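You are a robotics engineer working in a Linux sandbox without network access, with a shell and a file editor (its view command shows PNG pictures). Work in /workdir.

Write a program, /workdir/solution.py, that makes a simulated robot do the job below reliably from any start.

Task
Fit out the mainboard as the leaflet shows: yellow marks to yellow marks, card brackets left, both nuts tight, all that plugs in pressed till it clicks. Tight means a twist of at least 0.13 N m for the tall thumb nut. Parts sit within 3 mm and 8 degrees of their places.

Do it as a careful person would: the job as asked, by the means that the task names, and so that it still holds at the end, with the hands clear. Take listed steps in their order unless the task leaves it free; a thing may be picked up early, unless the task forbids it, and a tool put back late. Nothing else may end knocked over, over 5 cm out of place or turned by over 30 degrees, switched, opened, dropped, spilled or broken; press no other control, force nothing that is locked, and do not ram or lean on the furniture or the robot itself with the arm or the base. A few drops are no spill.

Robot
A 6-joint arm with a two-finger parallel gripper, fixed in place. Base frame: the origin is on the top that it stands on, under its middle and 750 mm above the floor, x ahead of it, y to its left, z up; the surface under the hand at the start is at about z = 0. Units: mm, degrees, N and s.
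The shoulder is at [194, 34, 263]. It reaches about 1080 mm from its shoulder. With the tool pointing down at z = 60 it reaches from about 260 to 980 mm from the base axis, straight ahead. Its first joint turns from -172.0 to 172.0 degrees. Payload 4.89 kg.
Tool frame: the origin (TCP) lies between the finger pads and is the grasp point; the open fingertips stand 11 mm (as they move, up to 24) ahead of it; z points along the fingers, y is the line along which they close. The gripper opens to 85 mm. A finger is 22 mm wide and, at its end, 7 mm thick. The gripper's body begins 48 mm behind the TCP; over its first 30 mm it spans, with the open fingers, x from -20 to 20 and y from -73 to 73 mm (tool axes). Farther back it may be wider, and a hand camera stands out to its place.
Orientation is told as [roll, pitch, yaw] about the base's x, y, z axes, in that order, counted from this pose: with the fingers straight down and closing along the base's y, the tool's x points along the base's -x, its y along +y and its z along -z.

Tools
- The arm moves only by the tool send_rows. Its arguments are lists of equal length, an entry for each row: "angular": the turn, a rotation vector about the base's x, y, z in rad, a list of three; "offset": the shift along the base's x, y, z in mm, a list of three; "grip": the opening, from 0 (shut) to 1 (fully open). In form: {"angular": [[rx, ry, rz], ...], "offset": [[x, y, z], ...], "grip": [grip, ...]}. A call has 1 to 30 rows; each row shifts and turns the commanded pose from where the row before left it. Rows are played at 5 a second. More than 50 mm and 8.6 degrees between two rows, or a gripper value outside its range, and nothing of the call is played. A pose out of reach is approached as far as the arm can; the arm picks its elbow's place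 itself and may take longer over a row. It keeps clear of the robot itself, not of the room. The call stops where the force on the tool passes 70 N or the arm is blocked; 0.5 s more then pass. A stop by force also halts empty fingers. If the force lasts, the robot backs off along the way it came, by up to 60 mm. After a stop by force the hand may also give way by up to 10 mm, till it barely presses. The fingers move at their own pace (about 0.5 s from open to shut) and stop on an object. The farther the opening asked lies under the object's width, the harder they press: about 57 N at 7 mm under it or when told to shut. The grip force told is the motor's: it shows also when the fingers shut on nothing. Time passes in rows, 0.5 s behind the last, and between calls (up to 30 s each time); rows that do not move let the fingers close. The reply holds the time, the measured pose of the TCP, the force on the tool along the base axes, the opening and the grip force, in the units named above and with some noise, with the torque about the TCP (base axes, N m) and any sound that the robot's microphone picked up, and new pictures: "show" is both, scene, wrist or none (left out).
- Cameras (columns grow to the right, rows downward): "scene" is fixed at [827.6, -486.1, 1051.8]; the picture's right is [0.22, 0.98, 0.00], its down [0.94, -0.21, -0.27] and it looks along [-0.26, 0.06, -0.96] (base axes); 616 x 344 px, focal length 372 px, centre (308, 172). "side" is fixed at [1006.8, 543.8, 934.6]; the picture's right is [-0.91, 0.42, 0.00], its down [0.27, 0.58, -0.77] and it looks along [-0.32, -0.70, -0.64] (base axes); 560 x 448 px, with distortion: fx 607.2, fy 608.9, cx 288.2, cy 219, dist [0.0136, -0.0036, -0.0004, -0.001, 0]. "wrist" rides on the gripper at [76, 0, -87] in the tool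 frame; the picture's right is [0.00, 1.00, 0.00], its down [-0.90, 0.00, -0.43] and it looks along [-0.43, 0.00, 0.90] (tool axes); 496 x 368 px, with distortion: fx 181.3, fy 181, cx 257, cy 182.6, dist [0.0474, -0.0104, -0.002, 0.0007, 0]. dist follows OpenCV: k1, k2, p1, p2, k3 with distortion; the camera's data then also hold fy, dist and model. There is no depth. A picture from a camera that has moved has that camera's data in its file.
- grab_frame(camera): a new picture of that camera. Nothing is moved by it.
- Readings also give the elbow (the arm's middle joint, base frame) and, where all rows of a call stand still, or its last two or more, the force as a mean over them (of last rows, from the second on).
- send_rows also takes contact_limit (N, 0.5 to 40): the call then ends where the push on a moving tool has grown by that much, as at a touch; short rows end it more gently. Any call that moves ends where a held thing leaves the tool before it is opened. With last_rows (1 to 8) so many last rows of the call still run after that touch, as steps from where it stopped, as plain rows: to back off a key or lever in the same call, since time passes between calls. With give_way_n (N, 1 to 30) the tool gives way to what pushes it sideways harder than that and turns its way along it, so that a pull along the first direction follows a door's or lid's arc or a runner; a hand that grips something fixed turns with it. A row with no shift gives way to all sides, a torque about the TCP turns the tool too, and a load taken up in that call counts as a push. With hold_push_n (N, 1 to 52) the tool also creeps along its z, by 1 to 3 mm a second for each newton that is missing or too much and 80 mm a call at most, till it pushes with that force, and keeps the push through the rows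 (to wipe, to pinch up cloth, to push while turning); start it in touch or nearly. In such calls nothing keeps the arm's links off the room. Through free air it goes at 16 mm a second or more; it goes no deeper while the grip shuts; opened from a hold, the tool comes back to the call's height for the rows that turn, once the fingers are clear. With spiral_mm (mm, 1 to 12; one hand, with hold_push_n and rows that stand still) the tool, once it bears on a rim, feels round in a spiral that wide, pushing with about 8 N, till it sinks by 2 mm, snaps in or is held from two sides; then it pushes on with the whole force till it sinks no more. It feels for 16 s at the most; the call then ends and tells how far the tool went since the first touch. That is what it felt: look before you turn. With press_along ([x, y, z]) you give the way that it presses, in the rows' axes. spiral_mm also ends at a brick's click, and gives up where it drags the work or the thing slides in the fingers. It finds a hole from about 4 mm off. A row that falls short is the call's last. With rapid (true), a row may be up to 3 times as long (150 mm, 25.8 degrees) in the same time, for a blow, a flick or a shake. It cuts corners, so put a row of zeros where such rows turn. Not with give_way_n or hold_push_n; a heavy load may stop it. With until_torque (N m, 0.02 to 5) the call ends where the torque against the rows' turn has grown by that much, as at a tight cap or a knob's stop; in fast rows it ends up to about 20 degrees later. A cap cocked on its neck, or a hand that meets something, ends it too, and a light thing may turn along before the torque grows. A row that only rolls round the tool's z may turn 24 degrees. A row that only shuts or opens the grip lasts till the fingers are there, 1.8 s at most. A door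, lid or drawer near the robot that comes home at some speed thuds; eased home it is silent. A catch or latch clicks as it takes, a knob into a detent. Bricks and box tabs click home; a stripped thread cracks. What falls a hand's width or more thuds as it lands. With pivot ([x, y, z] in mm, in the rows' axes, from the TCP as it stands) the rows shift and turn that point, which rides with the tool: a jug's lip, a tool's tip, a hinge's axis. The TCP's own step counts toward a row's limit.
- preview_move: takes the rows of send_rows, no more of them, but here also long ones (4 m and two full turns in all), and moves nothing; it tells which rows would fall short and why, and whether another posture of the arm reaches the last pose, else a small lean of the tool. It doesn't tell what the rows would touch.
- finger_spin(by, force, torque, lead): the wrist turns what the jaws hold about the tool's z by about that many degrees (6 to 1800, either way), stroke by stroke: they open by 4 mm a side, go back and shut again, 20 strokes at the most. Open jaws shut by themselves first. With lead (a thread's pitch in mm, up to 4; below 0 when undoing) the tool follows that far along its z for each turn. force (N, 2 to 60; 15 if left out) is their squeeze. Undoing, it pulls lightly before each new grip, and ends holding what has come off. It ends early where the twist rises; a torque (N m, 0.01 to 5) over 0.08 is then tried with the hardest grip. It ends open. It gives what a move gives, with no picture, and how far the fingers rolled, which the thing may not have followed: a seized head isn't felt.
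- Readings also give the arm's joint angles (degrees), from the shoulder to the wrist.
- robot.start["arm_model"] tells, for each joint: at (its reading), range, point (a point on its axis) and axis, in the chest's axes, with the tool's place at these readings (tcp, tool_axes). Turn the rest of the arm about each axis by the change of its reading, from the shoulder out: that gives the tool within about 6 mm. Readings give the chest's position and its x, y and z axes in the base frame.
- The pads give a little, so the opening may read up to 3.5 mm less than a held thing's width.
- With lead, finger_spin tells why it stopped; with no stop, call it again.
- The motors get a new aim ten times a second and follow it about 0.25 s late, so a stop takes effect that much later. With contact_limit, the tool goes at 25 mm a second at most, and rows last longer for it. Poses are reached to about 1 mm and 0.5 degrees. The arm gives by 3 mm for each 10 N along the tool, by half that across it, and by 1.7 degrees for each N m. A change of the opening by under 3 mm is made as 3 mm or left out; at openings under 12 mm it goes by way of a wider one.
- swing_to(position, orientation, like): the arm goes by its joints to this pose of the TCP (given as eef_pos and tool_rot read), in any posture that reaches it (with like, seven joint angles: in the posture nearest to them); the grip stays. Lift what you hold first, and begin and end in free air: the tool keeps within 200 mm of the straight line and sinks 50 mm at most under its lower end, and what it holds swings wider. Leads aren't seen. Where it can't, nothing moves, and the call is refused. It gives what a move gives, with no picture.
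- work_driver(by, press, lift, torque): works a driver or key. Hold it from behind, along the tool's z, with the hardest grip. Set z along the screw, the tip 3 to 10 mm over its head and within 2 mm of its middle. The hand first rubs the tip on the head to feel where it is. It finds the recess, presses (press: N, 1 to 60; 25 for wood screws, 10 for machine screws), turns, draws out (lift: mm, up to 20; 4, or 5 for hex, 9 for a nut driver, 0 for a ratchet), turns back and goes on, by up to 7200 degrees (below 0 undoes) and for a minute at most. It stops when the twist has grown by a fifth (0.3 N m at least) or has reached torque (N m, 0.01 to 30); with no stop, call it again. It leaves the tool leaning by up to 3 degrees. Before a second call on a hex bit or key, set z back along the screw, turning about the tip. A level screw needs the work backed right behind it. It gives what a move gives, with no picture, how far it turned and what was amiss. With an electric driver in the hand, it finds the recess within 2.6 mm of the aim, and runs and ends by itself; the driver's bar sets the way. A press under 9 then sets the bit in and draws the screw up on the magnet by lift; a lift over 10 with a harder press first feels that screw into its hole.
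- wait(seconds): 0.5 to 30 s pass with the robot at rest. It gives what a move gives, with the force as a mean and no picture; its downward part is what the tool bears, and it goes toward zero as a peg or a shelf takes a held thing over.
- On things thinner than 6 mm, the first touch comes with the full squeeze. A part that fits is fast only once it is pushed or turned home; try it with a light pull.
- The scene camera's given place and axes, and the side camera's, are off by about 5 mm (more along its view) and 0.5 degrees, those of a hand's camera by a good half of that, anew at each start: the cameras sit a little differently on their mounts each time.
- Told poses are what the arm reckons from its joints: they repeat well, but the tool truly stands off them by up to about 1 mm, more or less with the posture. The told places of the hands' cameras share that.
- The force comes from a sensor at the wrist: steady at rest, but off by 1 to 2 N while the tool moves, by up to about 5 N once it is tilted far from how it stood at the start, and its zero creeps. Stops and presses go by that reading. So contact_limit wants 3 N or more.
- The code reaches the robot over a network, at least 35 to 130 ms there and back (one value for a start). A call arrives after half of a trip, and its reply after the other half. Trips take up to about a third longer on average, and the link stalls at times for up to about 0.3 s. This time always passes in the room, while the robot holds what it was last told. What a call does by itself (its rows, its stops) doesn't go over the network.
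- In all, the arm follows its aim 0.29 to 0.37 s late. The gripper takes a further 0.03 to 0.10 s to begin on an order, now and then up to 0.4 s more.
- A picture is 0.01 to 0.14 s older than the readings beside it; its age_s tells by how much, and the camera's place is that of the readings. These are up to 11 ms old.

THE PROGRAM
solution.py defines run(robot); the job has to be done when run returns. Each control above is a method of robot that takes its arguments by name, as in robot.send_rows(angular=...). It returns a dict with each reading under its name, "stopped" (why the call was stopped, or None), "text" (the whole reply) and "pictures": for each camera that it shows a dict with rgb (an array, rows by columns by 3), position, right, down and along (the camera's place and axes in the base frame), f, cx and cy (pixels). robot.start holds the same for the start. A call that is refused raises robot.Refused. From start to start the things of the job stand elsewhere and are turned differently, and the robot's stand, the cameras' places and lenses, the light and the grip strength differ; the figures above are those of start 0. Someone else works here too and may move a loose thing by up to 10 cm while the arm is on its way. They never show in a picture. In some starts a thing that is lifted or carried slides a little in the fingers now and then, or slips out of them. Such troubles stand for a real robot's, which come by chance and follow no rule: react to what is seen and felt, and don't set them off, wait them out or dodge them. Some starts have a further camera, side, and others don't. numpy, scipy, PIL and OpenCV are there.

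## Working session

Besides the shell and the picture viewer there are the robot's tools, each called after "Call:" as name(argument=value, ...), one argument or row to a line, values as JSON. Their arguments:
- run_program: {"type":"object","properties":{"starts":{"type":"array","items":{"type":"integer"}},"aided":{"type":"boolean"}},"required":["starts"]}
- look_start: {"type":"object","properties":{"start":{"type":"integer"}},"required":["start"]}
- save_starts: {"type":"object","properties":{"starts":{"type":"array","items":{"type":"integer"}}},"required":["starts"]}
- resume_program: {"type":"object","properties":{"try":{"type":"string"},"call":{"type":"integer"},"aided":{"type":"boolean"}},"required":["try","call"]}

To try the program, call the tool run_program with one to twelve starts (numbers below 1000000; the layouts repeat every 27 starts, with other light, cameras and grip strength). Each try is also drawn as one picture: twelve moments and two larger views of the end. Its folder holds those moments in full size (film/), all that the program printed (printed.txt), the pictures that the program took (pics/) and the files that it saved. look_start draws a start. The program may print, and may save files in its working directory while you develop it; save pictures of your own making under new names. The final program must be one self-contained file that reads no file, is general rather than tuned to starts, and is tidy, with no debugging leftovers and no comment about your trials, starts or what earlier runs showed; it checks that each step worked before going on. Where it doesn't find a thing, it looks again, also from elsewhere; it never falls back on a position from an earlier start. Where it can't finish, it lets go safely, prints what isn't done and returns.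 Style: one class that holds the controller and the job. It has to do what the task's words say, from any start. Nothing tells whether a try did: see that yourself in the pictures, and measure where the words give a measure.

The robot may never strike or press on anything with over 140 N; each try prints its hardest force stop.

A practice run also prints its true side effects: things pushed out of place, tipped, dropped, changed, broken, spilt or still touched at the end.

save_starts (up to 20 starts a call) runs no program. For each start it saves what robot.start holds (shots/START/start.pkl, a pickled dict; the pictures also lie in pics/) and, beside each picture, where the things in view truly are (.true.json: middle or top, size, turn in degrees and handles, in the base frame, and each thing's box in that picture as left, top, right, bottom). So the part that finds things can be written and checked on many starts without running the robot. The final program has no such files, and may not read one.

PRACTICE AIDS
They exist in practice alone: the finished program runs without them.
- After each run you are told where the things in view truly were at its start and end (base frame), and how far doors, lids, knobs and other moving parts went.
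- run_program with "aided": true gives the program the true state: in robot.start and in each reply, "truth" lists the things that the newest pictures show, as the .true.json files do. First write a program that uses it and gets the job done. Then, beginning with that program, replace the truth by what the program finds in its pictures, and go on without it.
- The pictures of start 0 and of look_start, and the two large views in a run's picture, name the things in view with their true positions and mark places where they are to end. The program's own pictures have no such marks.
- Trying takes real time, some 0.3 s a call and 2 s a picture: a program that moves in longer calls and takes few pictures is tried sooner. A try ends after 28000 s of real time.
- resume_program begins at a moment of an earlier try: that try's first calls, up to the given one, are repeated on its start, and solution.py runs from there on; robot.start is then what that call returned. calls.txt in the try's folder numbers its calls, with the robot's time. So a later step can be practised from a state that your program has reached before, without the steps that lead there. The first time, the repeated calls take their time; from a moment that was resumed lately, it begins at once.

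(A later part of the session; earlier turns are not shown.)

```bash
cd /workdir; cat src/b_models.py; cat sf.py
```

```text
# ---------------------------------------------------------------- the things
# The mat's origin lies on its top, under the middle of the board's usual place, and its axes are
# the leaflet's: x to the right, y up the page. The board has the same axes, with its origin on
# its green card. A part's origin is the middle of its underside; it is mounted without a turn.

MAT_THICKNESS = 6.0
CARD_LEVEL = 16.7
HOLDER_LEVEL = 8.0
PAIR = (1, -1)

MAT = shape([box(920, 400, -MAT_THICKNESS, 0, y=-40, tint="mat", edges="top")])
LEAFLET_SPACE = shape([box(580, 120, 0, 305, y=60)])
LEAFLET_FOOT = shift(0, 185, -MAT_THICKNESS) @ turn("x", -24)

SOCKET_Y = 56.0
STUD_YS = (4.0, 108.0)
STICK_XS = (-58.0, -84.0, 58.0, 84.0)
BOARD = shape(
    [box(269.5, 269.5, -CARD_LEVEL, -7.7, edges="top"),
     box(243.8, 243.8, -1.6, 0, tint="green", edges="top"),
     box(43.5, 43.5, 0, 2.2, y=SOCKET_Y),
     box(34.2, 34.2, 2.2, 2.9, y=SOCKET_Y, tint="yellow", edges="top"),
     box(36.2, 36.2, 0, 4, 62, -58, bore=(32.6, 32.6)),
     rod(24.8, 0, 4.3, 32, -104, bore=20.9),
     rod(21, 0, 2, 32, -104, edges="none"),
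     box(18.2, 10.9, 0, 10.5, 106, -58),
     box(14.3, 11.3, 0, 6.4, 72, -104),
     box(19.3, 11.3, 0, 6.4, 104, -104),
     box(17.4, 99.4, 0, 21.3, -112.8, 50, tint="white"),
     box(9.8, 54.8, 0, 13, 111.9, 57.4, tint="white")]
    + [box(size - 0.1, 7.8, 0, 7.2, size / 2 - 88.1, y, tint="white")
       for size, y in ((95.5, -42), (45.5, -81), (31.5, -109))]
    + [box(7.7, 139.2, 0, 6, x, 48) for x in STICK_XS]
    + [box(7.5, 3.7, 0, 8.7, x, 119.5, tint="yellow") for x in STICK_XS]
    + [box(*size, 0, 5.1, i * x, SOCKET_Y + j * y, edges="none") for i in PAIR for j in PAIR
       for *size, x, y in ((9.6, 2.6, 16.8, 20.3), (2.6, 9.6, 20.3, 16.8))]
    + [rod(4.9, 0, 26, y=y) for y in STUD_YS]
    + [rod(5.4, 0, 7.1, 40 * side, y, edges="top") for side in PAIR for y in (98, 106, 114)],
    [polygon([(-36.8, 14.2), (-23, 14.2), (-36.8, 28)], 0.1), outline(False, (62, -58), (9, 9), 0.1)]
    + [outline(True, (116 * i, 116 * j), (2.95,), 1.3) for i in PAIR for j in PAIR])


def holder(x, y, width, depth, *fittings):
    slab = box(width, depth, 0, HOLDER_LEVEL, x, y, tint="pink")
    return shape([slab] + [fitting._replace(tint="pink") for fitting in fittings])


HOLDERS = [
    holder(-300, 50, 180, 180, box(116, 30, 8, 15.7, -297.2, 105), box(66, 30, 8, 15.7, -322.2, 50),
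           box(52, 30, 8, 15.7, -329.2, -5)),
    holder(-270, -115, 170, 80, box(23, 72, 8, 18, -270, -115), box(24, 24, 8, 18, -329, -115),
           rod(12, 8, 18, -208, -115)),
    holder(300, 45, 160, 160, *(box(18, 148, 8, 15.5, 243 + 38 * k, 45) for k in range(4))),
    holder(270, -90, 130, 40, *(box(size, 16.5, 8, 15, x, -90)
                                for size, x in ((20, 225), (25, 270), (24, 315)))),
    holder(220, -180, 160, 40, *(rod(3.5, 8, 16, 160 + 40 * k, -180) for k in range(4)))]
SLABS = shape([model.solids[0] for model in HOLDERS])
BENCH = shape([box(980, 430, -10, -MAT_THICKNESS, y=-25, tint="wood"), BOARD.solids[1]._replace(
    middle=UP)] + MAT.solids + SLABS.solids)


def blade_marks():
    corners = np.array([(10.5, 3.4, 0), (25.2, 5.8, 0), (25.2, -5.8, 0), (10.5, -3.4, 0)])
    return [polygon([tuple(p[:2]) for p in carry(turn("z", k * 360 / 7), corners)], 19)
            for k in range(7)]


def kind(name, model, ways, pinches, reach, seats, mouth, inside, homes=(), **traits):
    """What there is to know of a part.

    ways: in how many turns it fits (0: in any). pinches: where the fingers may take it, as the axis
    that they close along (None: any level one), the width there and the middle. reach: how high
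    above its underside the fingertips stay. seats: its places on the board. mouth: how far above
    such a place it would stand on the rim. inside: under what height it has gone in. homes: where
    on the mat it is kept.

    Traits. clicks: it has to be pressed home. stiff: that may take more than the fingers can hold.
    flips: either side may be up. bladed: it can't stand up by itself. proud: it is too flat to be
    held all the way in, and is let go about that far above its seat. gap: the room that the fingers
    need beside it. play: how far off its turn may be judged.
    """
    traits = dict(clicks=True, stiff=False, flips=False, bladed=False, proud=0.0, gap=0.8,
                  play=0.0) | traits
    dense = np.vstack([skin(solid, 0.7 + model.radius / 70) for solid in model.solids])
    return Record(name=name, model=model, ways=ways, pinches=pinches, reach=reach, mouth=mouth,
                  inside=inside, dense=dense, seats=[shift(*seat) for seat in seats],
                  homes=[place(*home) for home in homes], **traits)


def card(name, blade, right, thickness, tint, slot_y, home_y):
    left, middle = -33.05 - blade / 2, 3.85 - thickness / 2
    model = shape([box(blade, 1.6, 0, 8, tint="yellow"),
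                   box(right - left, thickness, 8, 63.1, (left + right) / 2, middle, tint=tint),
                   box(right - left - 1.4, 1.6, 63.1, 64, (left + right - 1.4) / 2),
                   box(1, 18, 8, 75.9, left - 0.7, -4)])
    pinches = [("y", thickness, x, middle, 50) for x in (0, right / 2, left / 2)]
    pinches += [("z", 64, x, 0, 32) for x in (0, blade / 2 - 12, 12 - blade / 2)]
    pinches += [("z", 56, x, 0, 36) for x in (blade / 2 + 14, -blade / 2 - 14)]
    return kind(name, model, 1, pinches, reach=40, seats=[(blade / 2 - 84.9, slot_y, 1)], mouth=6.3,
                inside=4, homes=[(blade / 2 - 341.7, home_y, 8, 0)], bladed=True, stiff=True)


PROCESSOR = kind(
    "processor",
    shape([box(37.5, 37.5, 0, 1.6), box(35.3, 35.3, 1.6, 4.2, tint="metal"),
           box(6, 6, 4.2, 4.25, -13.6, -13.6, tint="yellow", edges="none")],
          [stroke((-17.4, -2.6, 4.3), (-2.6, -17.4, 4.3))]),
    ways=1, pinches=[("x", 37.5, 0, 0, 1), ("y", 37.5, 0, 0, 1)], reach=-1.5,
    seats=[(0, SOCKET_Y, 2.9)], mouth=2.2, inside=4, homes=[(-329, -115, 18, 90)],
    clicks=False, proud=1.3, gap=-0.1)
SPACER = kind(
    "spacer", shape([rod(14, 0, 13, bore=5.7, tint="white")]),
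    ways=0, pinches=[(None, 14, 0, 0, 6.5)], reach=3,
    seats=[(0, y, 0) for y in STUD_YS], mouth=26.5, inside=1.5,
    homes=[(x, -180, 8, 0) for x in (160, 200)], clicks=False, flips=True)
FRAME = kind(
    "socket frame", shape([box(56.4, 56.4, 0, 6.5, bore=(44.4, 44.4), tint="red")]),
    ways=4, pinches=[("x", 56.4, 0, 0, 3), ("y", 56.4, 0, 0, 3)], reach=1.5,
    seats=[(0, SOCKET_Y, 0)], mouth=7.1, inside=1.4, homes=[(-270, -115, 18, 0)],
    clicks=False, flips=True)
SINK = kind(
    "heat sink",
    shape([box(56, 56, 9.6, 32, tint="metal"), box(20, 124, 6, 8.8, tint="metal"),
           box(34, 34, 0, 6, edges="none")],
          [outline(True, (0, 52 * side), (3.5,), 8.9) for side in PAIR]),
    ways=2, pinches=[("x", 56, 0, 0, 21), ("y", 56, 0, 0, 28)], reach=15,
    seats=[(0, SOCKET_Y, 7.1)], mouth=13.5, inside=1.5, homes=[(-90, -185, 0, 90)], clicks=False)
NUT = kind(
    "thumb nut", shape([rod(13, 0, 25.4, tint="metal"), rod(21.8, 25.4, 41, tint="metal")]),
    ways=0, pinches=[(None, 21.8, 0, 0, 33)], reach=26,
    seats=[(0, y, 16) for y in STUD_YS], mouth=10.5, inside=8,
    homes=[(x, -180, 8, 0) for x in (240, 280)], clicks=False)
FAN = kind(
    "fan",
    shape([box(60, 60, 5.8, 20, tint="dark"), rod(21, 20, 20.05, tint="white", edges="none")]
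          + [box(2, 44, 0, 5.8, 29.2 * side) for side in PAIR],
          [outline(True, (0, 0), (27.8,), 20.1)] + blade_marks()),
    ways=2, pinches=[("x", 60, 0, 0, 13), ("y", 60, 0, 0, 13)], reach=7,
    seats=[(0, SOCKET_Y, 33.3)], mouth=5.8, inside=3.8, homes=[(50, -185, 0, 0)], stiff=True)
STICK = kind(
    "memory stick",
    shape([box(1.4, 52.2, 0, 7, y=-40.4, tint="yellow"), box(1.4, 76.2, 0, 7, y=28.4, tint="yellow"),
           box(6.8, 113, 7, 35.5, y=-10, tint="blue"), box(6.8, 20, 7, 35.5, y=56.5, tint="yellow")]),
    ways=1, pinches=[("x", 6.8, 0, y, 22) for y in (0, 30, -30, 52, -52)]
    + [("z", 35.5, 0, y, 17.75) for y in (10, 30, -35, 50, -50)], reach=20,
    seats=[(x, 48, 1) for x in STICK_XS], mouth=6, inside=3.5,
    homes=[(243 + 38 * k, 45, 8, 0) for k in range(4)], bladed=True, stiff=True, gap=-0.1)
CELL = kind(
    "coin cell", shape([rod(20, 0, 3.2, tint="metal")]),
    ways=0, pinches=[(None, 20, 0, 0, 1.6)], reach=-1.2,
    seats=[(32, -104, 2)], mouth=3.5, inside=5.5, homes=[(-208, -115, 18, 0)], proud=4.2, gap=-0.1)
COOLER = kind(
    "chipset cooler",
    shape([box(30, 30, 0, 16, tint="copper")],
          [outline(False, (6.49 * i, 6.49 * j), (2.08, 2.08), 16.1)
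           for i in range(-2, 3) for j in range(-2, 3)]),
    ways=4, pinches=[("x", 30, 0, 0, 8), ("y", 30, 0, 0, 8)], reach=6,
    seats=[(62, -58, 0)], mouth=4, inside=2.8, stiff=True)
BOOT_STICK = kind(
    "boot stick", shape([box(12, 4.5, 0, 12), box(18, 9, 12, 44, tint="orange")]),
    ways=2, pinches=[("y", 9, 0, 0, 30), ("x", 18, 0, 0, 30)], reach=24,
    seats=[(106, -58, 1)], mouth=8.5, inside=4, homes=[(315, -90, 8, 0)], bladed=True)
SWITCH = kind(
    "power switch",
    shape([box(13, 4.8, 0, 7, tint="dark"), box(16, 14, 7, 20, tint="green"), rod(9, 20, 21.6)]),
    ways=2, pinches=[("y", 14, 0, 0, 13.5), ("x", 16, 0, 0, 13.5)], reach=9,
    seats=[(104, -104, 0.5)], mouth=5.5, inside=2.5, homes=[(270, -90, 8, 0)])
BEEPER = kind(
    "beeper", shape([box(8, 4.8, 0, 7.3, tint="dark"), rod(15, 7.3, 20.7, tint="dark")]),
    ways=2, pinches=[(None, 15, 0, 0, 14)], reach=9,
    seats=[(72, -104, 0.5)], mouth=5.5, inside=2.5, homes=[(225, -90, 8, 0)], play=10.0)
GRAPHICS_CARD = card("graphics card", 89, 71.95, 14.7, "dark", -42, 105)
SOUND_CARD = card("sound card", 39, 71.95, 8.7, "red", -81, 50)
NETWORK_CARD = card("network card", 25, 38.95, 8.7, "teal", -109, -5)
LEAFLET_ORDER = [PROCESSOR, SPACER, FRAME, SINK, NUT, FAN, STICK, CELL, COOLER, BOOT_STICK, SWITCH,
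                 BEEPER, GRAPHICS_CARD, SOUND_CARD, NETWORK_CARD]


# ---------------------------------------------------------------- the robot

FULL_OPENING = 85.0
CAMERA_SPOT = np.array([76.0, 0.0, -86.0])
UPPER_ARM, FOREARM, ARM_OFFSET, WRIST_LINK, HAND_LENGTH = 425.0, 392.0, 134.0, 100.0, 242.0


def aimed(yaw, tilt=0.0):
    """The tool pointing down, its camera looking toward yaw, the fingers swung that way by tilt."""
    return turn("z", yaw) @ turn("y", 180 - tilt)


def fingertip(opening):
    """How far the fingertips stand ahead of the TCP."""
    return np.sqrt(57.0 ** 2 - (opening / 2 - 6.5) ** 2) - 32.8


@lru_cache
def hand(opening):
    """The gripper's shape in the tool's axes, with points on its skin."""
    tip, half = fingertip(opening), opening / 2
    wide = max(half + 30, 62)
    pads = [box(22, 7, tip - 38, tip, y=side * (half + 3.5)) for side in PAIR]
    backs = [box(15, 6, tip - 40, tip - 7, y=side * (half + 10)) for side in PAIR]
    body = [box(39, 2 * wide, -100, -56), rod(76, -200, -100), box(24, 36, -125, -82, -44)]
    for side in PAIR:
        inner = min(half + 3, 20)
        body += [box(39, wide - inner, -56, tip - 54, y=side * (wide + inner) / 2),
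                 box(30, 30, tip - 54, tip - 38, y=side * (half + 15))]
    model = shape(pads + backs + body)
    body += [box(34, 50, -122, -80, 83), box(39, 40, -56, -44)]
    model.bulk = pads + backs + body
    model.skin = np.vstack([skin(solid, spacing) for solids, spacing in ((pads, 3.5), (backs, 7), (body, 16))
                            for solid in solids])
    return model


def posture(base, tool):
    """The first and last joints' angles, balls that enclose the arm, and what it has to spare."""
    forward = tool[:3, 2]
    wrist = tool[:3, 3] - HAND_LENGTH * forward - base
    swing = heading(wrist) - np.degrees(np.arcsin(min(ARM_OFFSET / length(wrist[:2]), 1)))
    outward, sideways = turn("z", swing)[:3, :2].T
    link = unit(np.cross(forward, sideways))
    inner = wrist - WRIST_LINK * link
    end = inner - ARM_OFFSET * sideways
    span = length(end)
    bend = np.clip((UPPER_ARM ** 2 + span ** 2 - FOREARM ** 2) / (2 * UPPER_ARM * span), -1, 1)
    rise = np.arctan2(end[2], end @ outward) + np.arccos(bend)
    elbow = UPPER_ARM * (np.cos(rise) * outward + np.sin(rise) * UP)
    joints = [wrist + 70 * forward, wrist - 20 * forward, wrist, inner, end - 20 * sideways, end, elbow]
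    spine = np.vstack([np.linspace(a, b, int(length(b - a) / 40) + 2)
                       for a, b in zip(joints, joints[1:])])
    low_forearm = (length(spine - end) < ARM_OFFSET + 1) & (spine[:, 2] + base[2] < 200)
    roll = np.degrees(np.arctan2(link @ tool[:3, 1], -link @ tool[:3, 0]))
    spare = min(UPPER_ARM + FOREARM - span, span - 240, 175 - abs(roll), length(wrist[:2]) - 210,
                250 * (0.9 - abs(forward @ sideways)))
    return Record(swing=swing, roll=roll, spine=spine + base, girth=np.where(low_forearm, 80, 50),
                  spare=spare)
"sf.py out cols run:fit[,fit..] ... : overlay of fits (magenta = fitted, red = start with suffix s, none with suffix n)"
from dev import *
import dev
ims=[]
for a in sys.argv[3:]:
    d,ks=a.split(':'); d=glob.glob(f'runs/{d}')[0][5:]; V,x=load(d); F=dev.FITS
    for k in ks.split(','):
        vi=0
        if '.' in k: k,vi=k.split('.'); vi=int(vi)
        mode=k[-1] if k[-1] in 'sn' else ''; f=F[int(k.rstrip('sn'))]; m=([q.model for q in LEAFLET_ORDER if q.name==f['kind']]+[BOARD])[0]; v=V[f['views'][vi]]
        P=f['start'] if mode=='s' else f['pose']
        ims.append(label(overlay(v,[] if mode=='n' else [(m,P)],carry(f['start'] if mode else P,m.middle),m.radius*1.3+5,size=int(1280/int(sys.argv[2]))),f"{d[4:]} {k} {f['score']:.2f}"))
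grid(ims,int(sys.argv[2]),f'v/{sys.argv[1]}.png')
```

```bash
cd /workdir; export OMP_NUM_THREADS=1; python sf.py a 4 '019_start137:137,145n,145,145n.1,145n.2,146n,149n,149n.1,149.1,149n.2,149.2,147' && echo ok; python lg.py '019_start153' 'fan' 1 | grep -vE "touch|push: (2|4|5)" | cut -c1-140
```

```text
ok
##### 019_start153
229 ===== fan
231 < plan_for cpu 201
231 > pick fan at [50. -185.5 9.3] lean 0 tilt 0 w 60 area 286 room 12.1
232 #137 fan v [117] s0.77 n465 m0.76 e0.45 c0.59 [0.1,-0.3,-0.2,0,0,0] lean 0.5
237 FORCED DROP fan [11. 3. 109.]
238 SETBACK the held thing left the tool
240 > find_again fan
242 #138 fan v [118,119] s0.41 n393 m0.34 e0.14 c0.26 [2.3,-0.3,-0.2,-1.8,1.4,-1.2] lean 2.4
242 #139 fan v [118,119] s0.52 n998 m0.19 e0.16 c03 [3.7,-1.4,0.7,0.4,0,-0.2] lean 0.5
242 #140 fan v [118,119] s0.45 n533 m0.45 e0.19 c0.53 [19.4,3.4,0.4,-0.7,-6.9,98.1] lean 6.2
242 #141 fan v [118,119] s0.47 n492 m0.45 e0.19 c0.49 [16.1,-14.6,3.2,-1.4,-5.0,95.3] lean 4.7
242 > inspect fan at [28.3 -160.8 30.] lean 5
245 #142 fan v [120,121,122] s0.29 n1619 m0.22 e07 c0.17 [-0.9,-0.6,2.8,1.4,-0.2,0.8] lean 5.7
245 #143 fan v [120,121,122] s0.34 n1703 m0.27 e0.11 c0.18 [-4.6,-5.6,-2.9,0.2,-178.7,-1.8] lean 178.3
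245 #144 fan v [120,121,122] s0.49 n824 m0.48 e0.24 c0.48 [3.1,-8.1,-41.0,-148.2,-5.5,-100.2] lean 89.9
248 #145 fan v [123,124,125] s0.46 n1023 m0.45 e0.20 c0.49 [0.8,0.3,0.1,0.4,-0.9,0.1] lean 88.9
248 #146 fan v [123,124,125] s00 n0 m00 e00 c00 [-3.0,-9.0,-3.0,0,0,0] lean 0
248 #147 fan v [123,124,125] s0.45 n813 m0.46 e0.21 c0.53 [0,0.5,0.2,77.8,55.7,56.8] lean 90
248 < inspect 00
248 > inspect fan at [21.4 -164.3 27.2] lean 6
251 #148 fan v [126,127,128] s0.32 n1566 m0.23 e06 c0.17 [3.7,-0.2,-0.2,1.1,-1.3,-1.3] lean 8.0
251 #149 fan v [126,127,128] s0.32 n1538 m0.29 e0.10 c0.31 [9.5,-2.9,-1.8,-3.6,-3.1,88.8] lean 4.3
251 #150 fan v [126,127,128] s0.41 n1110 m0.40 e0.19 c0.38 [18.5,5.5,-29.5,6.1,2.1,5.9] lean 24.6
254 #151 fan v [129,130,131] s0.35 n1409 m0.35 e0.14 c0.41 [0.3,0.2,1.9,0.8,-0.3,-0.9] lean 24.3
254 #152 fan v [129,130,131] s00 n0 m00 e00 c00 [-3.0,-9.0,-3.0,0,0,0] lean 0
254 #153 fan v [129,130,131] s0.66 n1453 m0.68 e0.41 c0.60 [6.5,-4.8,11.9,1.0,-21.3,4.2] lean 0.7
254 < inspect 0.6 lean 1
254 < plan_for cpu 302
254 > pick fan at [22.1 -189.4 9.6] lean 1 tilt 1 w 60 area 286 room 12.0
255 #154 fan v [132] s0.64 n464 m0.67 e0.39 c0.60 [-0.3,0,-0.5,0.4,-0.2,-0.3] lean 0.8
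259 inhand 155 fan v [133] s0.55 n314 [0.2,-0.3,0.2,0.1,-0.5,-0.1] lean 0.8
260 < line_up [0 -0.1 8.9] [0.1 0.1 0.2]
262 {push: 8.9,sp: 3} -> SANK [0.3 2.5 0] [-0.7 0.5 -0.4] F [0.8,-1.8,0.6] w 59.6
275 > press_home seat z 55.7 top+tip 99.65
287 < press_home height 0.9 cl False
287 > inspect fan at [-0.1 56.3 60.] lean 0 K
292 #157 fan v [134,135,136,137] s0.60 n2606 m0.55 e0.28 c0.45 [1.1,2.2,0.1,-0.4,0.6,0] lean 0.8
292 #158 fan v [134,135,136,137] s0.60 n2605 m0.55 e0.28 c0.45 [1.1,2.2,0.1,0.1,0.8,90.1] lean 0.8
292 #159 fan v [134,135,136,137] s0.60 n2606 m0.55 e0.28 c0.45 [1.1,2.2,0.1,-18.1,-17.1,-88.4] lean 0.8
292 < inspect 0.5 lean 1
292 SETBACK it is not home
293 < plan_for cpu 356
293 > pick fan at [2.1 55.1 60.2] lean 1 tilt 1 w 60 area 286 room 1.5
294 #160 fan v [139] s0.59 n462 m0.56 e0.32 c0.40 [0.4,0,-0.2,0.1,0,-0.3] lean 0.8
298 inhand 161 fan v [140] s0.55 n314 [-0.2,-0.3,-0.2,0,-0.3,-0.2] lean 0.3
302 < line_up [0.4 -0.8 8.8] [-0.1 -0.3 0.3]
304 {push: 8.9,sp: 3} -> SANK [0.7 2.5 -0.1] [-0.4 0.5 -0.4] F [0.3,-1.4,0.5] w 59.6
317 > press_home seat z 55.7 top+tip 99.65
320 {push: 30.1} [540.6,-400.7,100.5] F [-6.5,5.8,30.7] w 0
329 < press_home height 0.7 cl False
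329 > inspect fan at [-0.6 56.1 60.] lean 0 K
334 #163 fan v [141,142,143,144] s0.59 n2508 m0.55 e0.28 c0.44 [0.4,2.7,0.3,-0.4,0.6,0] lean 0.7
334 #164 fan v [141,142,143,144] s0.59 n2505 m0.55 e0.28 c0.44 [0.4,2.7,0.3,0.1,0.8,90.2] lean 0.7
334 #165 fan v [141,142,143,144] s0.59 n2508 m0.55 e0.28 c0.44 [0.4,2.7,0.3,17.4,-16.4,88.9] lean 0.7
334 < inspect 0.5 lean 1
334 SETBACK it is not home
335 < plan_for cpu 410
335 > pick fan at [2.2 55.7 60.3] lean 1 tilt 1 w 60 area 286 room 1.6
336 #166 fan v [146] s0.59 n461 m0.54 e0.31 c0.38 [0.4,-0.1,-0.3,0,0,-0.3] lean 0.6
340 inhand 167 fan v [147] s0.56 n315 [-0.1,-0.2,-0.2,0,0,0] lean 0.1
344 < line_up [0 0 8.4] [-0.1 -0.1 0.3]
346 {push: 8.8,sp: 3} -> SANK [0.6 2.4 -0.1] [-0.3 0.7 -0.3] F [0.8,-1.6,0.5] w 59.6
359 > press_home seat z 55.7 top+tip 99.65
371 < press_home height 0.7 cl False
371 > inspect fan at [-0.7 56. 60.] lean 0 K
376 #169 fan v [148,149,150,151] s0.58 n2581 m0.53 e0.27 c0.43 [0.4,2.1,0.4,-0.8,0.7,-0.1] lean 1.1
376 #170 fan v [148,149,150,151] s0.58 n2581 m0.53 e0.27 c0.43 [0.4,2.1,0.4,0,1.2,90] lean 1.1
376 #171 fan v [148,149,150,151] s0.58 n2586 m0.53 e0.27 c0.43 [0.4,2.1,0.4,17.1,-16.0,88.7] lean 1.1
376 < inspect 0.5 lean 1
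376 SETBACK it is not home
377 < plan_for cpu 461
377 > pick fan at [1.4 55.6 60.4] lean 1 tilt 1 w 60 area 286 room 1.9
378 #172 fan v [153] s0.61 n462 m0.56 e0.31 c0.39 [0.3,0,-0.3,0,0.1,-0.3] lean 1.2
382 inhand 173 fan v [154] s0.59 n315 [0,-0.1,0.1,0,-0.2,-0.1] lean 0
386 < line_up [0.8 -0.4 8.8] [0. 0. 0.]
388 {push: 9.1,sp: 3} -> SANK [1.2 1.9 0.1] [-0.8 0.9 0.2] F [0.3,-1.6,0.7] w 59.6
401 > press_home seat z 55.7 top+tip 99.65
413 < press_home height 0.8 cl False
413 > inspect fan at [-1. 55.6 60.] lean 0 K
418 #175 fan v [155,156,157,158] s0.58 n2584 m0.53 e0.27 c0.43 [0.1,1.5,0.3,-0.5,1.1,0.5] lean 1.3
418 #176 fan v [155,156,157,158] s0.58 n2584 m0.53 e0.27 c0.43 [0.1,1.5,0.3,0.4,1.3,90.6] lean 1.3
418 #177 fan v [155,156,157,158] s0.58 n2581 m0.53 e0.27 c0.43 [0.1,1.5,0.3,-18.4,-16.8,-87.8] lean 1.3
418 < inspect 0.5 lean 1
418 SETBACK it is not home
419 < plan_for cpu 513
419 > pick fan at [0.5 55.4 60.4] lean 1 tilt 1 w 60 area 286 room 1.7
420 #178 fan v [160] s0.60 n464 m0.56 e0.31 c0.40 [0.1,0.2,-0.3,0,-0.1,-0.5] lean 1.2
424 inhand 179 fan v [161] s0.54 n314 [0.3,-0.2,0.3,0.1,-0.6,-0.4] lean 0.7
425 < line_up [0.2 -0.2 8.8] [0.1 0. -0.2]
427 {push: 9.7,sp: 3} -> SANK [1.0 -0.2 5.7] [0.2 0.7 0.4] F [-0.7,-1.7,3.1] w 59.6
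431 < make_sure HOME
```

View /workdir/v/a.png

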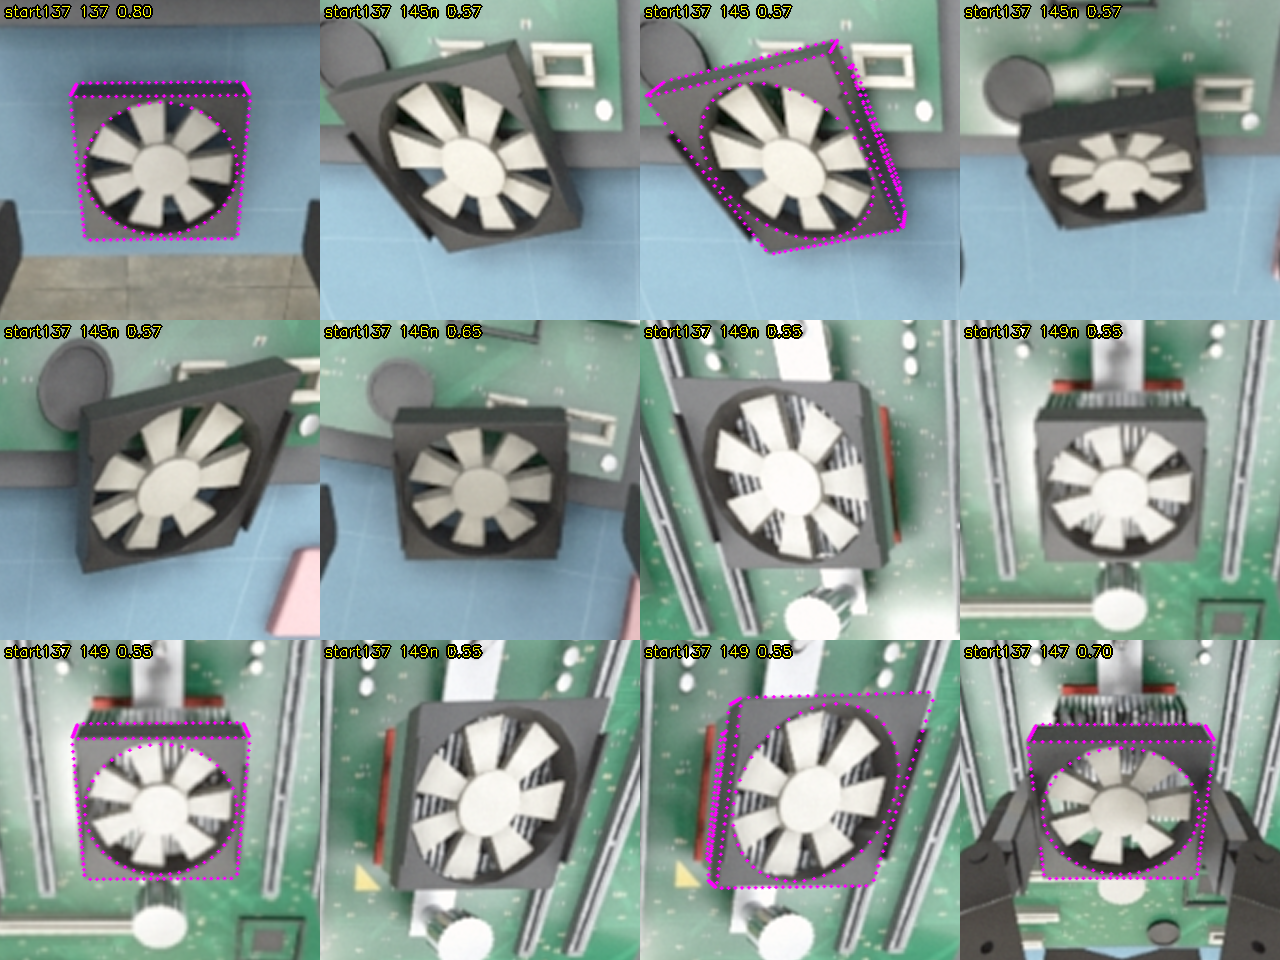

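```bash
cd /workdir; cat src/a_geometry.py
```

```text
"""Fits out a mainboard as its leaflet shows.

Every part is a small model made of boxes and rods. The hand camera is calibrated on the board,
parts are found by fitting their edges to its pictures, and each one is looked at again in the
fingers before it is lowered into its seat by feel. Units are mm, degrees and N.
"""
from collections import namedtuple
from contextlib import suppress
from functools import lru_cache
from itertools import compress, count as counting, islice, product
from types import SimpleNamespace as Record

import cv2
import numpy as np
from scipy import ndimage, optimize
from scipy.spatial import cKDTree
from scipy.spatial.transform import Rotation

# ---------------------------------------------------------------- poses (4 x 4 matrices)

UP = np.array([0.0, 0.0, 1.0])


def shift(x=0.0, y=0.0, z=0.0):
    pose = np.eye(4)
    pose[:3, 3] = x, y, z
    return pose


def turn(axis, degrees):
    pose = np.eye(4)
    pose[:3, :3] = Rotation.from_euler(axis, degrees, degrees=True).as_matrix()
    return pose


def place(x, y, z, yaw=0.0):
    return shift(x, y, z) @ turn("z", yaw)


def inverse(pose):
    return np.linalg.inv(pose)


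def carry(pose, points):
    return np.asarray(points, float) @ pose[:3, :3].T + pose[:3, 3]


def centre(thing):
    return carry(thing.pose, thing.model.middle)


def nudged(pose, step, about=None):
    """The pose shifted by step[:3] and turned by step[3:] (degrees) about a point."""
    about = pose[:3, 3] if about is None else about
    rotation = Rotation.from_rotvec(step[3:6], degrees=True).as_matrix()
    moved = np.eye(4)
    moved[:3, :3] = rotation @ pose[:3, :3]
    moved[:3, 3] = rotation @ (pose[:3, 3] - about) + about + step[:3]
    return moved


def difference(start, end):
    """The step that nudges one pose into another."""
    rotation = Rotation.from_matrix(end[:3, :3] @ start[:3, :3].T)
    return np.r_[end[:3, 3] - start[:3, 3], rotation.as_rotvec(degrees=True)]


def length(vectors):
    return np.linalg.norm(vectors, axis=-1)


def unit(vectors):
    return vectors / np.maximum(length(vectors), 1e-9)[..., None]


def heading(vector):
    return float(np.degrees(np.arctan2(vector[1], vector[0])))


def wrap(degrees, period=360.0):
    return (degrees + period / 2) % period - period / 2


def lean(pose):
    """How far a pose's z axis stands off the vertical."""
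    return float(np.degrees(np.arccos(np.clip(pose[2, 2], -1, 1))))


# ---------------------------------------------------------------- shapes

Solid = namedtuple("Solid", "round middle half bore tint edges")


def box(width, depth, low, high, x=0.0, y=0.0, bore=None, tint=None, edges="all"):
    """A block, or with a bore (width, depth) a rim. edges: which of them show in pictures."""
    return Solid(False, np.array([x, y, (low + high) / 2]),
                 np.array([width, depth, high - low]) / 2,
                 None if bore is None else np.array(bore) / 2, tint, edges)


def rod(diameter, low, high, x=0.0, y=0.0, bore=None, tint=None, edges="all"):
    """An upright cylinder, or with a bore a tube."""
    bore = None if bore is None else (bore, bore)
    return box(diameter, diameter, low, high, x, y, bore, tint, edges)._replace(round=True)


def distance(solids, points):
    """Signed distance from points to the nearest of the solids."""
    least = np.full(points.shape[:-1], np.inf)
    for solid in solids:
        local = np.abs(points - solid.middle)
        if solid.round:
            radius = np.hypot(local[..., 0], local[..., 1])
            out = np.stack([radius - solid.half[0], local[..., 2] - solid.half[2]], -1)
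        else:
            out = local - solid.half
        gap = length(np.maximum(out, 0)) + np.minimum(out.max(-1), 0)
        if solid.bore is not None:
            inside = solid.bore[0] - radius if solid.round else (solid.bore - local[..., :2]).min(-1)
            gap = np.maximum(gap, inside)
        least = np.minimum(least, gap)
    return least


def parting(first, second, pose):
    """The gap between two models, the second at a pose in the first one's axes."""
    return min(distance(first.solids, carry(pose, second.skin)).min(),
               distance(second.solids, carry(inverse(pose), first.skin)).min())


def crossing(is_round, half, starts, rays):
    """Where rays enter and leave a box or an upright cylinder that lies about the origin."""
    rays = np.where(np.abs(rays) < 1e-9, 1e-9, rays)
    first, second = (-half - starts) / rays, (half - starts) / rays
    enter, leave = np.minimum(first, second).max(-1), np.maximum(first, second).min(-1)
    if is_round:
        a = (rays[:, :2] ** 2).sum(-1)
        b = (rays[:, :2] * starts[:, :2]).sum(-1)
        c = (starts[:, :2] ** 2).sum(-1) - half[0] ** 2
        root = np.sqrt(np.maximum(b * b - a * c, 0))
        enter, leave = np.maximum(enter, (-b - root) / a), np.minimum(leave, (-b + root) / a)
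    return enter, leave


def hidden(solids, points, eye):
    """Which points the solids hide from the eye."""
    covered = np.zeros(len(points), bool)
    rays = eye - points
    ends = np.vstack([points, eye])
    middles, halves = np.array([(solid.middle, solid.half) for solid in solids]).swapaxes(0, 1)
    between = ((middles + halves > ends.min(0)) & (middles - halves < ends.max(0))).all(1)
    for solid in compress(solids, between):
        starts = points - solid.middle
        enter, leave = crossing(solid.round, np.maximum(solid.half - 0.06, 0.01), starts, rays)
        enter, leave = np.maximum(enter, 0), np.minimum(leave, 1)
        hit = leave > enter
        if solid.bore is not None and hit.any():
            free_from, free_to = crossing(solid.round, np.r_[solid.bore + 0.06, 1e4], starts, rays)
            hit &= (free_from > enter) | (free_to < leave)
        covered |= hit
    return covered


def skin(solid, spacing):
    """Points all over a solid's faces."""
    axes = [np.linspace(-1, 1, max(int(2 * half / spacing + 1.5), 2)) for half in solid.half]
    grid = np.stack(np.meshgrid(*axes), -1).reshape(-1, 3)
    grid = grid[np.abs(grid).max(1) > 0.999]
    if solid.round:
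        grid[:, :2] = unit(grid[:, :2]) * np.abs(grid[:, :2]).max(1, keepdims=True)
    points = grid * solid.half + solid.middle
    return points[distance([solid], points) < 0.05]


def stroke(start, end):
    """Points along a straight edge, as rows of point, direction and the length each stands for."""
    start, end = np.asarray(start, float), np.asarray(end, float)
    size = length(end - start)
    if size < 2.4:
        return np.zeros((0, 7))
    count = int(np.clip(size / 1.3, 2, 22))
    margin = min(0.8 / size, 0.2)
    along = margin + (1 - 2 * margin) * (np.arange(count) + 0.5) / count
    rest = np.r_[(end - start) / size, min(size / count, 2.5)]
    return np.c_[start + np.outer(along, end - start), np.tile(rest, (count, 1))]


def outline(is_round, middle, half, z):
    if is_round:
        count = int(np.clip(half[0] * 4.8, 12, 48))
        angle = np.arange(count) * 2 * np.pi / count
        cos, sin, zero = np.cos(angle), np.sin(angle), np.zeros(count)
        share = min(2 * np.pi * half[0] / count, 2.5)
        return np.c_[middle[0] + half[0] * cos, middle[1] + half[0] * sin, zero + z,
                     -sin, cos, zero, zero + share]
    return polygon([(middle[0] + i * half[0], middle[1] + j * half[1])
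                    for i, j in ((1, 1), (-1, 1), (-1, -1), (1, -1))], z)


def polygon(corners, z):
    return np.vstack([stroke((*a, z), (*b, z)) for a, b in zip(corners, corners[1:] + corners[:1])])


def shape(solids, marks=()):
    """A model: its solids, its fixed edges, its corners and its middle."""
    edges, corners = list(marks), []
    for solid in solids:
        low, high = solid.middle[2] - solid.half[2], solid.middle[2] + solid.half[2]
        if solid.round:
            foot = outline(True, solid.middle, solid.half, 0)[:, :2]
        else:
            foot = solid.middle[:2] + solid.half[:2] * np.array([(1, 1), (-1, 1), (-1, -1), (1, -1)])
        corners += [(*point, z) for point in foot for z in (low, high)]
        for z in {"all": (high, low), "top": (high,), "none": ()}[solid.edges]:
            edges += [outline(solid.round, solid.middle, half, z)
                      for half in (solid.half, solid.bore) if half is not None]
        if solid.edges == "all" and not solid.round:
            edges += [stroke((*point, low), (*point, high)) for point in foot]
    corners = np.array(corners)
    middle = (corners.min(0) + corners.max(0)) / 2
    radius = length(corners - middle).max()
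    return Record(solids=solids, edges=np.vstack(edges + [np.zeros((0, 7))]), corners=corners,
                  middle=middle, half=corners.max(0) - middle, radius=radius,
                  skin=np.vstack([skin(solid, 2 + radius / 10) for solid in solids]))


def edges_from(model, eye):
    """The model's edges, with the flanks of its rods as they show from the eye."""
    edges = [model.edges]
    for solid in model.solids:
        toward = (eye - solid.middle)[:2]
        if solid.round and solid.edges == "all" and length(toward) > solid.half[0] + 1:
            spread = np.arccos(solid.half[0] / length(toward))
            for angle in np.arctan2(toward[1], toward[0]) + np.array([spread, -spread]):
                foot = solid.middle + solid.half[0] * np.array([np.cos(angle), np.sin(angle), 0])
                edges.append(stroke(foot - solid.half * UP, foot + solid.half * UP))
    return np.vstack(edges)


# ---------------------------------------------------------------- pictures


def make_view(picture, gain=1.0):
    pose = shift(*picture["position"])
    axes = np.transpose([picture["right"], picture["down"], picture["along"]])
    pose[:3, :3] = Rotation.from_matrix(axes).as_matrix()
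    return Record(pose=pose, focal=np.array([picture["f"], picture.get("fy", picture["f"])]),
                  centre=np.array([picture["cx"], picture["cy"]]) - 0.5,
                  distortion=np.array(picture.get("dist", np.zeros(5)), float),
                  image=(picture["rgb"] * gain).astype(np.float32), blockers=[], cache={}, stress=0.0)


def project(view, points):
    """Pixel (column, row) of each point; far outside the picture if it can't be seen."""
    local = (np.asarray(points, float) - view.pose[:3, 3]) @ view.pose[:3, :3]
    depth = np.maximum(local[..., 2], 1e-3)
    x, y = np.clip(local[..., 0] / depth, -2, 2), np.clip(local[..., 1] / depth, -2, 2)
    k1, k2, p1, p2, k3 = view.distortion
    r2 = x * x + y * y
    gain = 1 + r2 * (k1 + r2 * (k2 + r2 * k3))
    flat = np.stack([x * gain + 2 * p1 * x * y + p2 * (r2 + 2 * x * x),
                     y * gain + p1 * (r2 + 2 * y * y) + 2 * p2 * x * y], -1)
    return np.where((r2 < 4)[..., None], flat * view.focal + view.centre, -1e4)


def sight(view, pixels):
    """The direction in which each pixel looks."""
    matrix = np.diag([*view.focal, 1.0])
    matrix[:2, 2] = view.centre
    flat = cv2.undistortPoints(np.asarray(pixels, float).reshape(-1, 1, 2), matrix, view.distortion)
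    return unit(np.c_[flat[:, 0], np.ones(len(flat))] @ view.pose[:3, :3].T)


def on_level(view, pixels, z):
    rays = sight(view, pixels)
    return view.pose[:3, 3] + rays * (z - view.pose[2, 3]) / rays[:, 2:]


def sample(image, pixels, smoothly=cv2.INTER_LINEAR):
    """The image's values at any array of pixels."""
    flat = pixels.reshape(-1, 2).astype(np.float32)
    padded = np.zeros((max(1, -(-len(flat) // 1024)) * 1024, 2), np.float32)
    padded[:len(flat)] = flat
    values = cv2.remap(image, padded.reshape(-1, 1024, 2), None, smoothly,
                       borderMode=cv2.BORDER_REPLICATE)
    values = values.reshape((-1,) + image.shape[2:])[:len(flat)]
    return values.reshape(pixels.shape[:-1] + image.shape[2:])


def framed(view, pixels, margin=3):
    rows, columns = view.image.shape[:2]
    return ((pixels > margin) & (pixels < (columns - 1 - margin, rows - 1 - margin))).all(-1)


def in_sight(view, points, others=()):
    """Which points lie in the picture with neither the hand nor other things before them."""
    seen = framed(view, project(view, points))
    eye = view.pose[:3, 3]
    for thing in [*view.blockers, *others]:
        if seen.any():
            back = inverse(thing.pose)
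            seen[seen] = ~hidden(thing.model.solids, carry(back, points[seen]), carry(back, eye))
    return seen


def in_the_way(views, things, point, radius):
    """The things that may stand between a view and what lies within a radius of a point."""
    if not things:
        return []
    lines = np.vstack([np.linspace(point, view.pose[:3, 3], 20) for view in views])
    return [thing for thing in things if
            (np.abs(carry(inverse(thing.pose), lines) - thing.model.middle)
             < thing.model.half + radius + 8).all(1).any()]


def visible_edges(view, model, pose, others=()):
    eye = carry(inverse(pose), view.pose[:3, 3])
    edges = edges_from(model, eye)
    edges = edges[~hidden(model.solids, edges[:, :3], eye)]
    return edges[in_sight(view, carry(pose, edges[:, :3]), others)]


def drawn(view, edges, pose):
    """Edge points in the room and in the picture, their normals there and their share of it."""
    points = carry(pose, edges[:, :3])
    pixels = project(view, points)
    along = (project(view, points + 0.1 * edges[:, 3:6] @ pose[:3, :3].T) - pixels) / 0.1
    normals = unit(along)[:, ::-1] * (1, -1)
    shares = np.minimum(length(along) * edges[:, 6], 3.0)
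    cells = np.unique(np.floor(pixels / 2) @ (1, 4096), return_inverse=True)[1]
    shares /= np.maximum(np.bincount(cells, shares) / 3, 1)[cells]
    return points, pixels, normals, shares * (1 - view.stress * normals[:, 0] ** 2)


def pixel_rates(view, points):
    """How each point's pixel moves with a shift of the point: points x 2 x 3."""
    pixels = project(view, points)
    return np.stack([project(view, points + 0.1 * axis) - pixels for axis in np.eye(3)], -1) / 0.1


def steps_across(view, pixels, normals, reach):
    """The colour steps met on a short line across each edge point: their offsets and strengths."""
    offsets = np.arange(-reach - 1.5, reach + 1.6, 0.5)
    line = pixels[:, None] + offsets[:, None] * normals[:, None]
    along = (normals[:, ::-1] * (1, -1))[:, None]
    colours = sum(sample(view.image, line + k * along, cv2.INTER_CUBIC) for k in (-0.8, 0, 0.8)) / 3
    slope = length(colours[:, 2:] - colours[:, :-2])
    before, here, after = slope[:, :-2], slope[:, 1:-1], slope[:, 2:]
    peak = (here >= before) & (here > after)
    fine = 0.25 * (after - before) / np.maximum(2 * here - before - after, 1e-6)
    strongest = ndimage.maximum_filter1d(here, 11, axis=1)
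    strength = here ** 2 / (here ** 2 + 7.0 ** 2 + (0.3 * strongest) ** 2)
    return offsets[2:-2] + np.where(peak, fine, 0), np.where(peak, strength, 0)


def fit_edges(views, model, pose, doubt, reach=(4.0, 2.0), others=(), prior=None):
    """Moves a pose till the model's edges lie on the pictures' edges.

    doubt: how far the pose may be off the prior, as three shifts and three turns along the
    room's axes, or as a matrix whose columns are such steps. The score tells which part of
    the edges was found.
    """
    doubt = np.asarray(doubt, float)
    doubt = np.diag(doubt) if doubt.ndim == 1 else doubt
    centring = shift(*model.middle)
    others = in_the_way(views, others, carry(pose, model.middle), model.radius)
    pose = pose @ centring
    prior = pose if prior is None else prior @ centring
    for span in reach:
        rates, offsets, strengths, shares = [], [], [], []
        for view in views:
            placed = pose @ inverse(centring)
            points, pixels, normals, share = drawn(
                view, visible_edges(view, model, placed, others), placed)
            push = np.einsum("ni,nij->nj", normals, pixel_rates(view, points))
            rates.append(np.c_[push, np.radians(np.cross(points - pose[:3, 3], push))])
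            offset, strength = steps_across(view, pixels, normals, span + 1)
            offsets.append(offset), strengths.append(strength), shares.append(share)
        rates, offsets, strengths, shares = map(np.concatenate, (rates, offsets, strengths, shares))
        if len(shares) < 8:
            return Record(pose=pose @ inverse(centring), score=0.0, seen=0.0, spread=doubt)
        back = difference(pose, prior)
        step = back - doubt @ np.linalg.lstsq(doubt, back, rcond=1e-6)[0]
        basis = rates @ doubt
        for width in np.geomspace(span * 0.6, max(span * 0.2, 0.45), 7):
            moved = (rates @ step)[:, None]
            votes = strengths * np.exp(-0.5 * ((offsets - moved) / width) ** 2)
            total = votes.sum(1)
            aims = (votes * offsets).sum(1) / np.maximum(total, 1e-9)
            weights = shares * total / (total + 0.25) / (12 * width ** 2)
            normal = basis.T @ (basis * weights[:, None]) + np.eye(doubt.shape[1])
            step = back + doubt @ np.linalg.solve(normal, basis.T @ (weights * (aims - rates @ back)))
        pose = nudged(pose, step)
    misses = offsets - (rates @ step)[:, None]
    found = (strengths * np.exp(-0.5 * (misses / 0.7) ** 2)).max(1)
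    return Record(pose=pose @ inverse(centring), score=float(found @ shares / shares.sum()),
                  seen=float(shares.sum()), spread=doubt @ np.linalg.cholesky(inverse(normal)))
```

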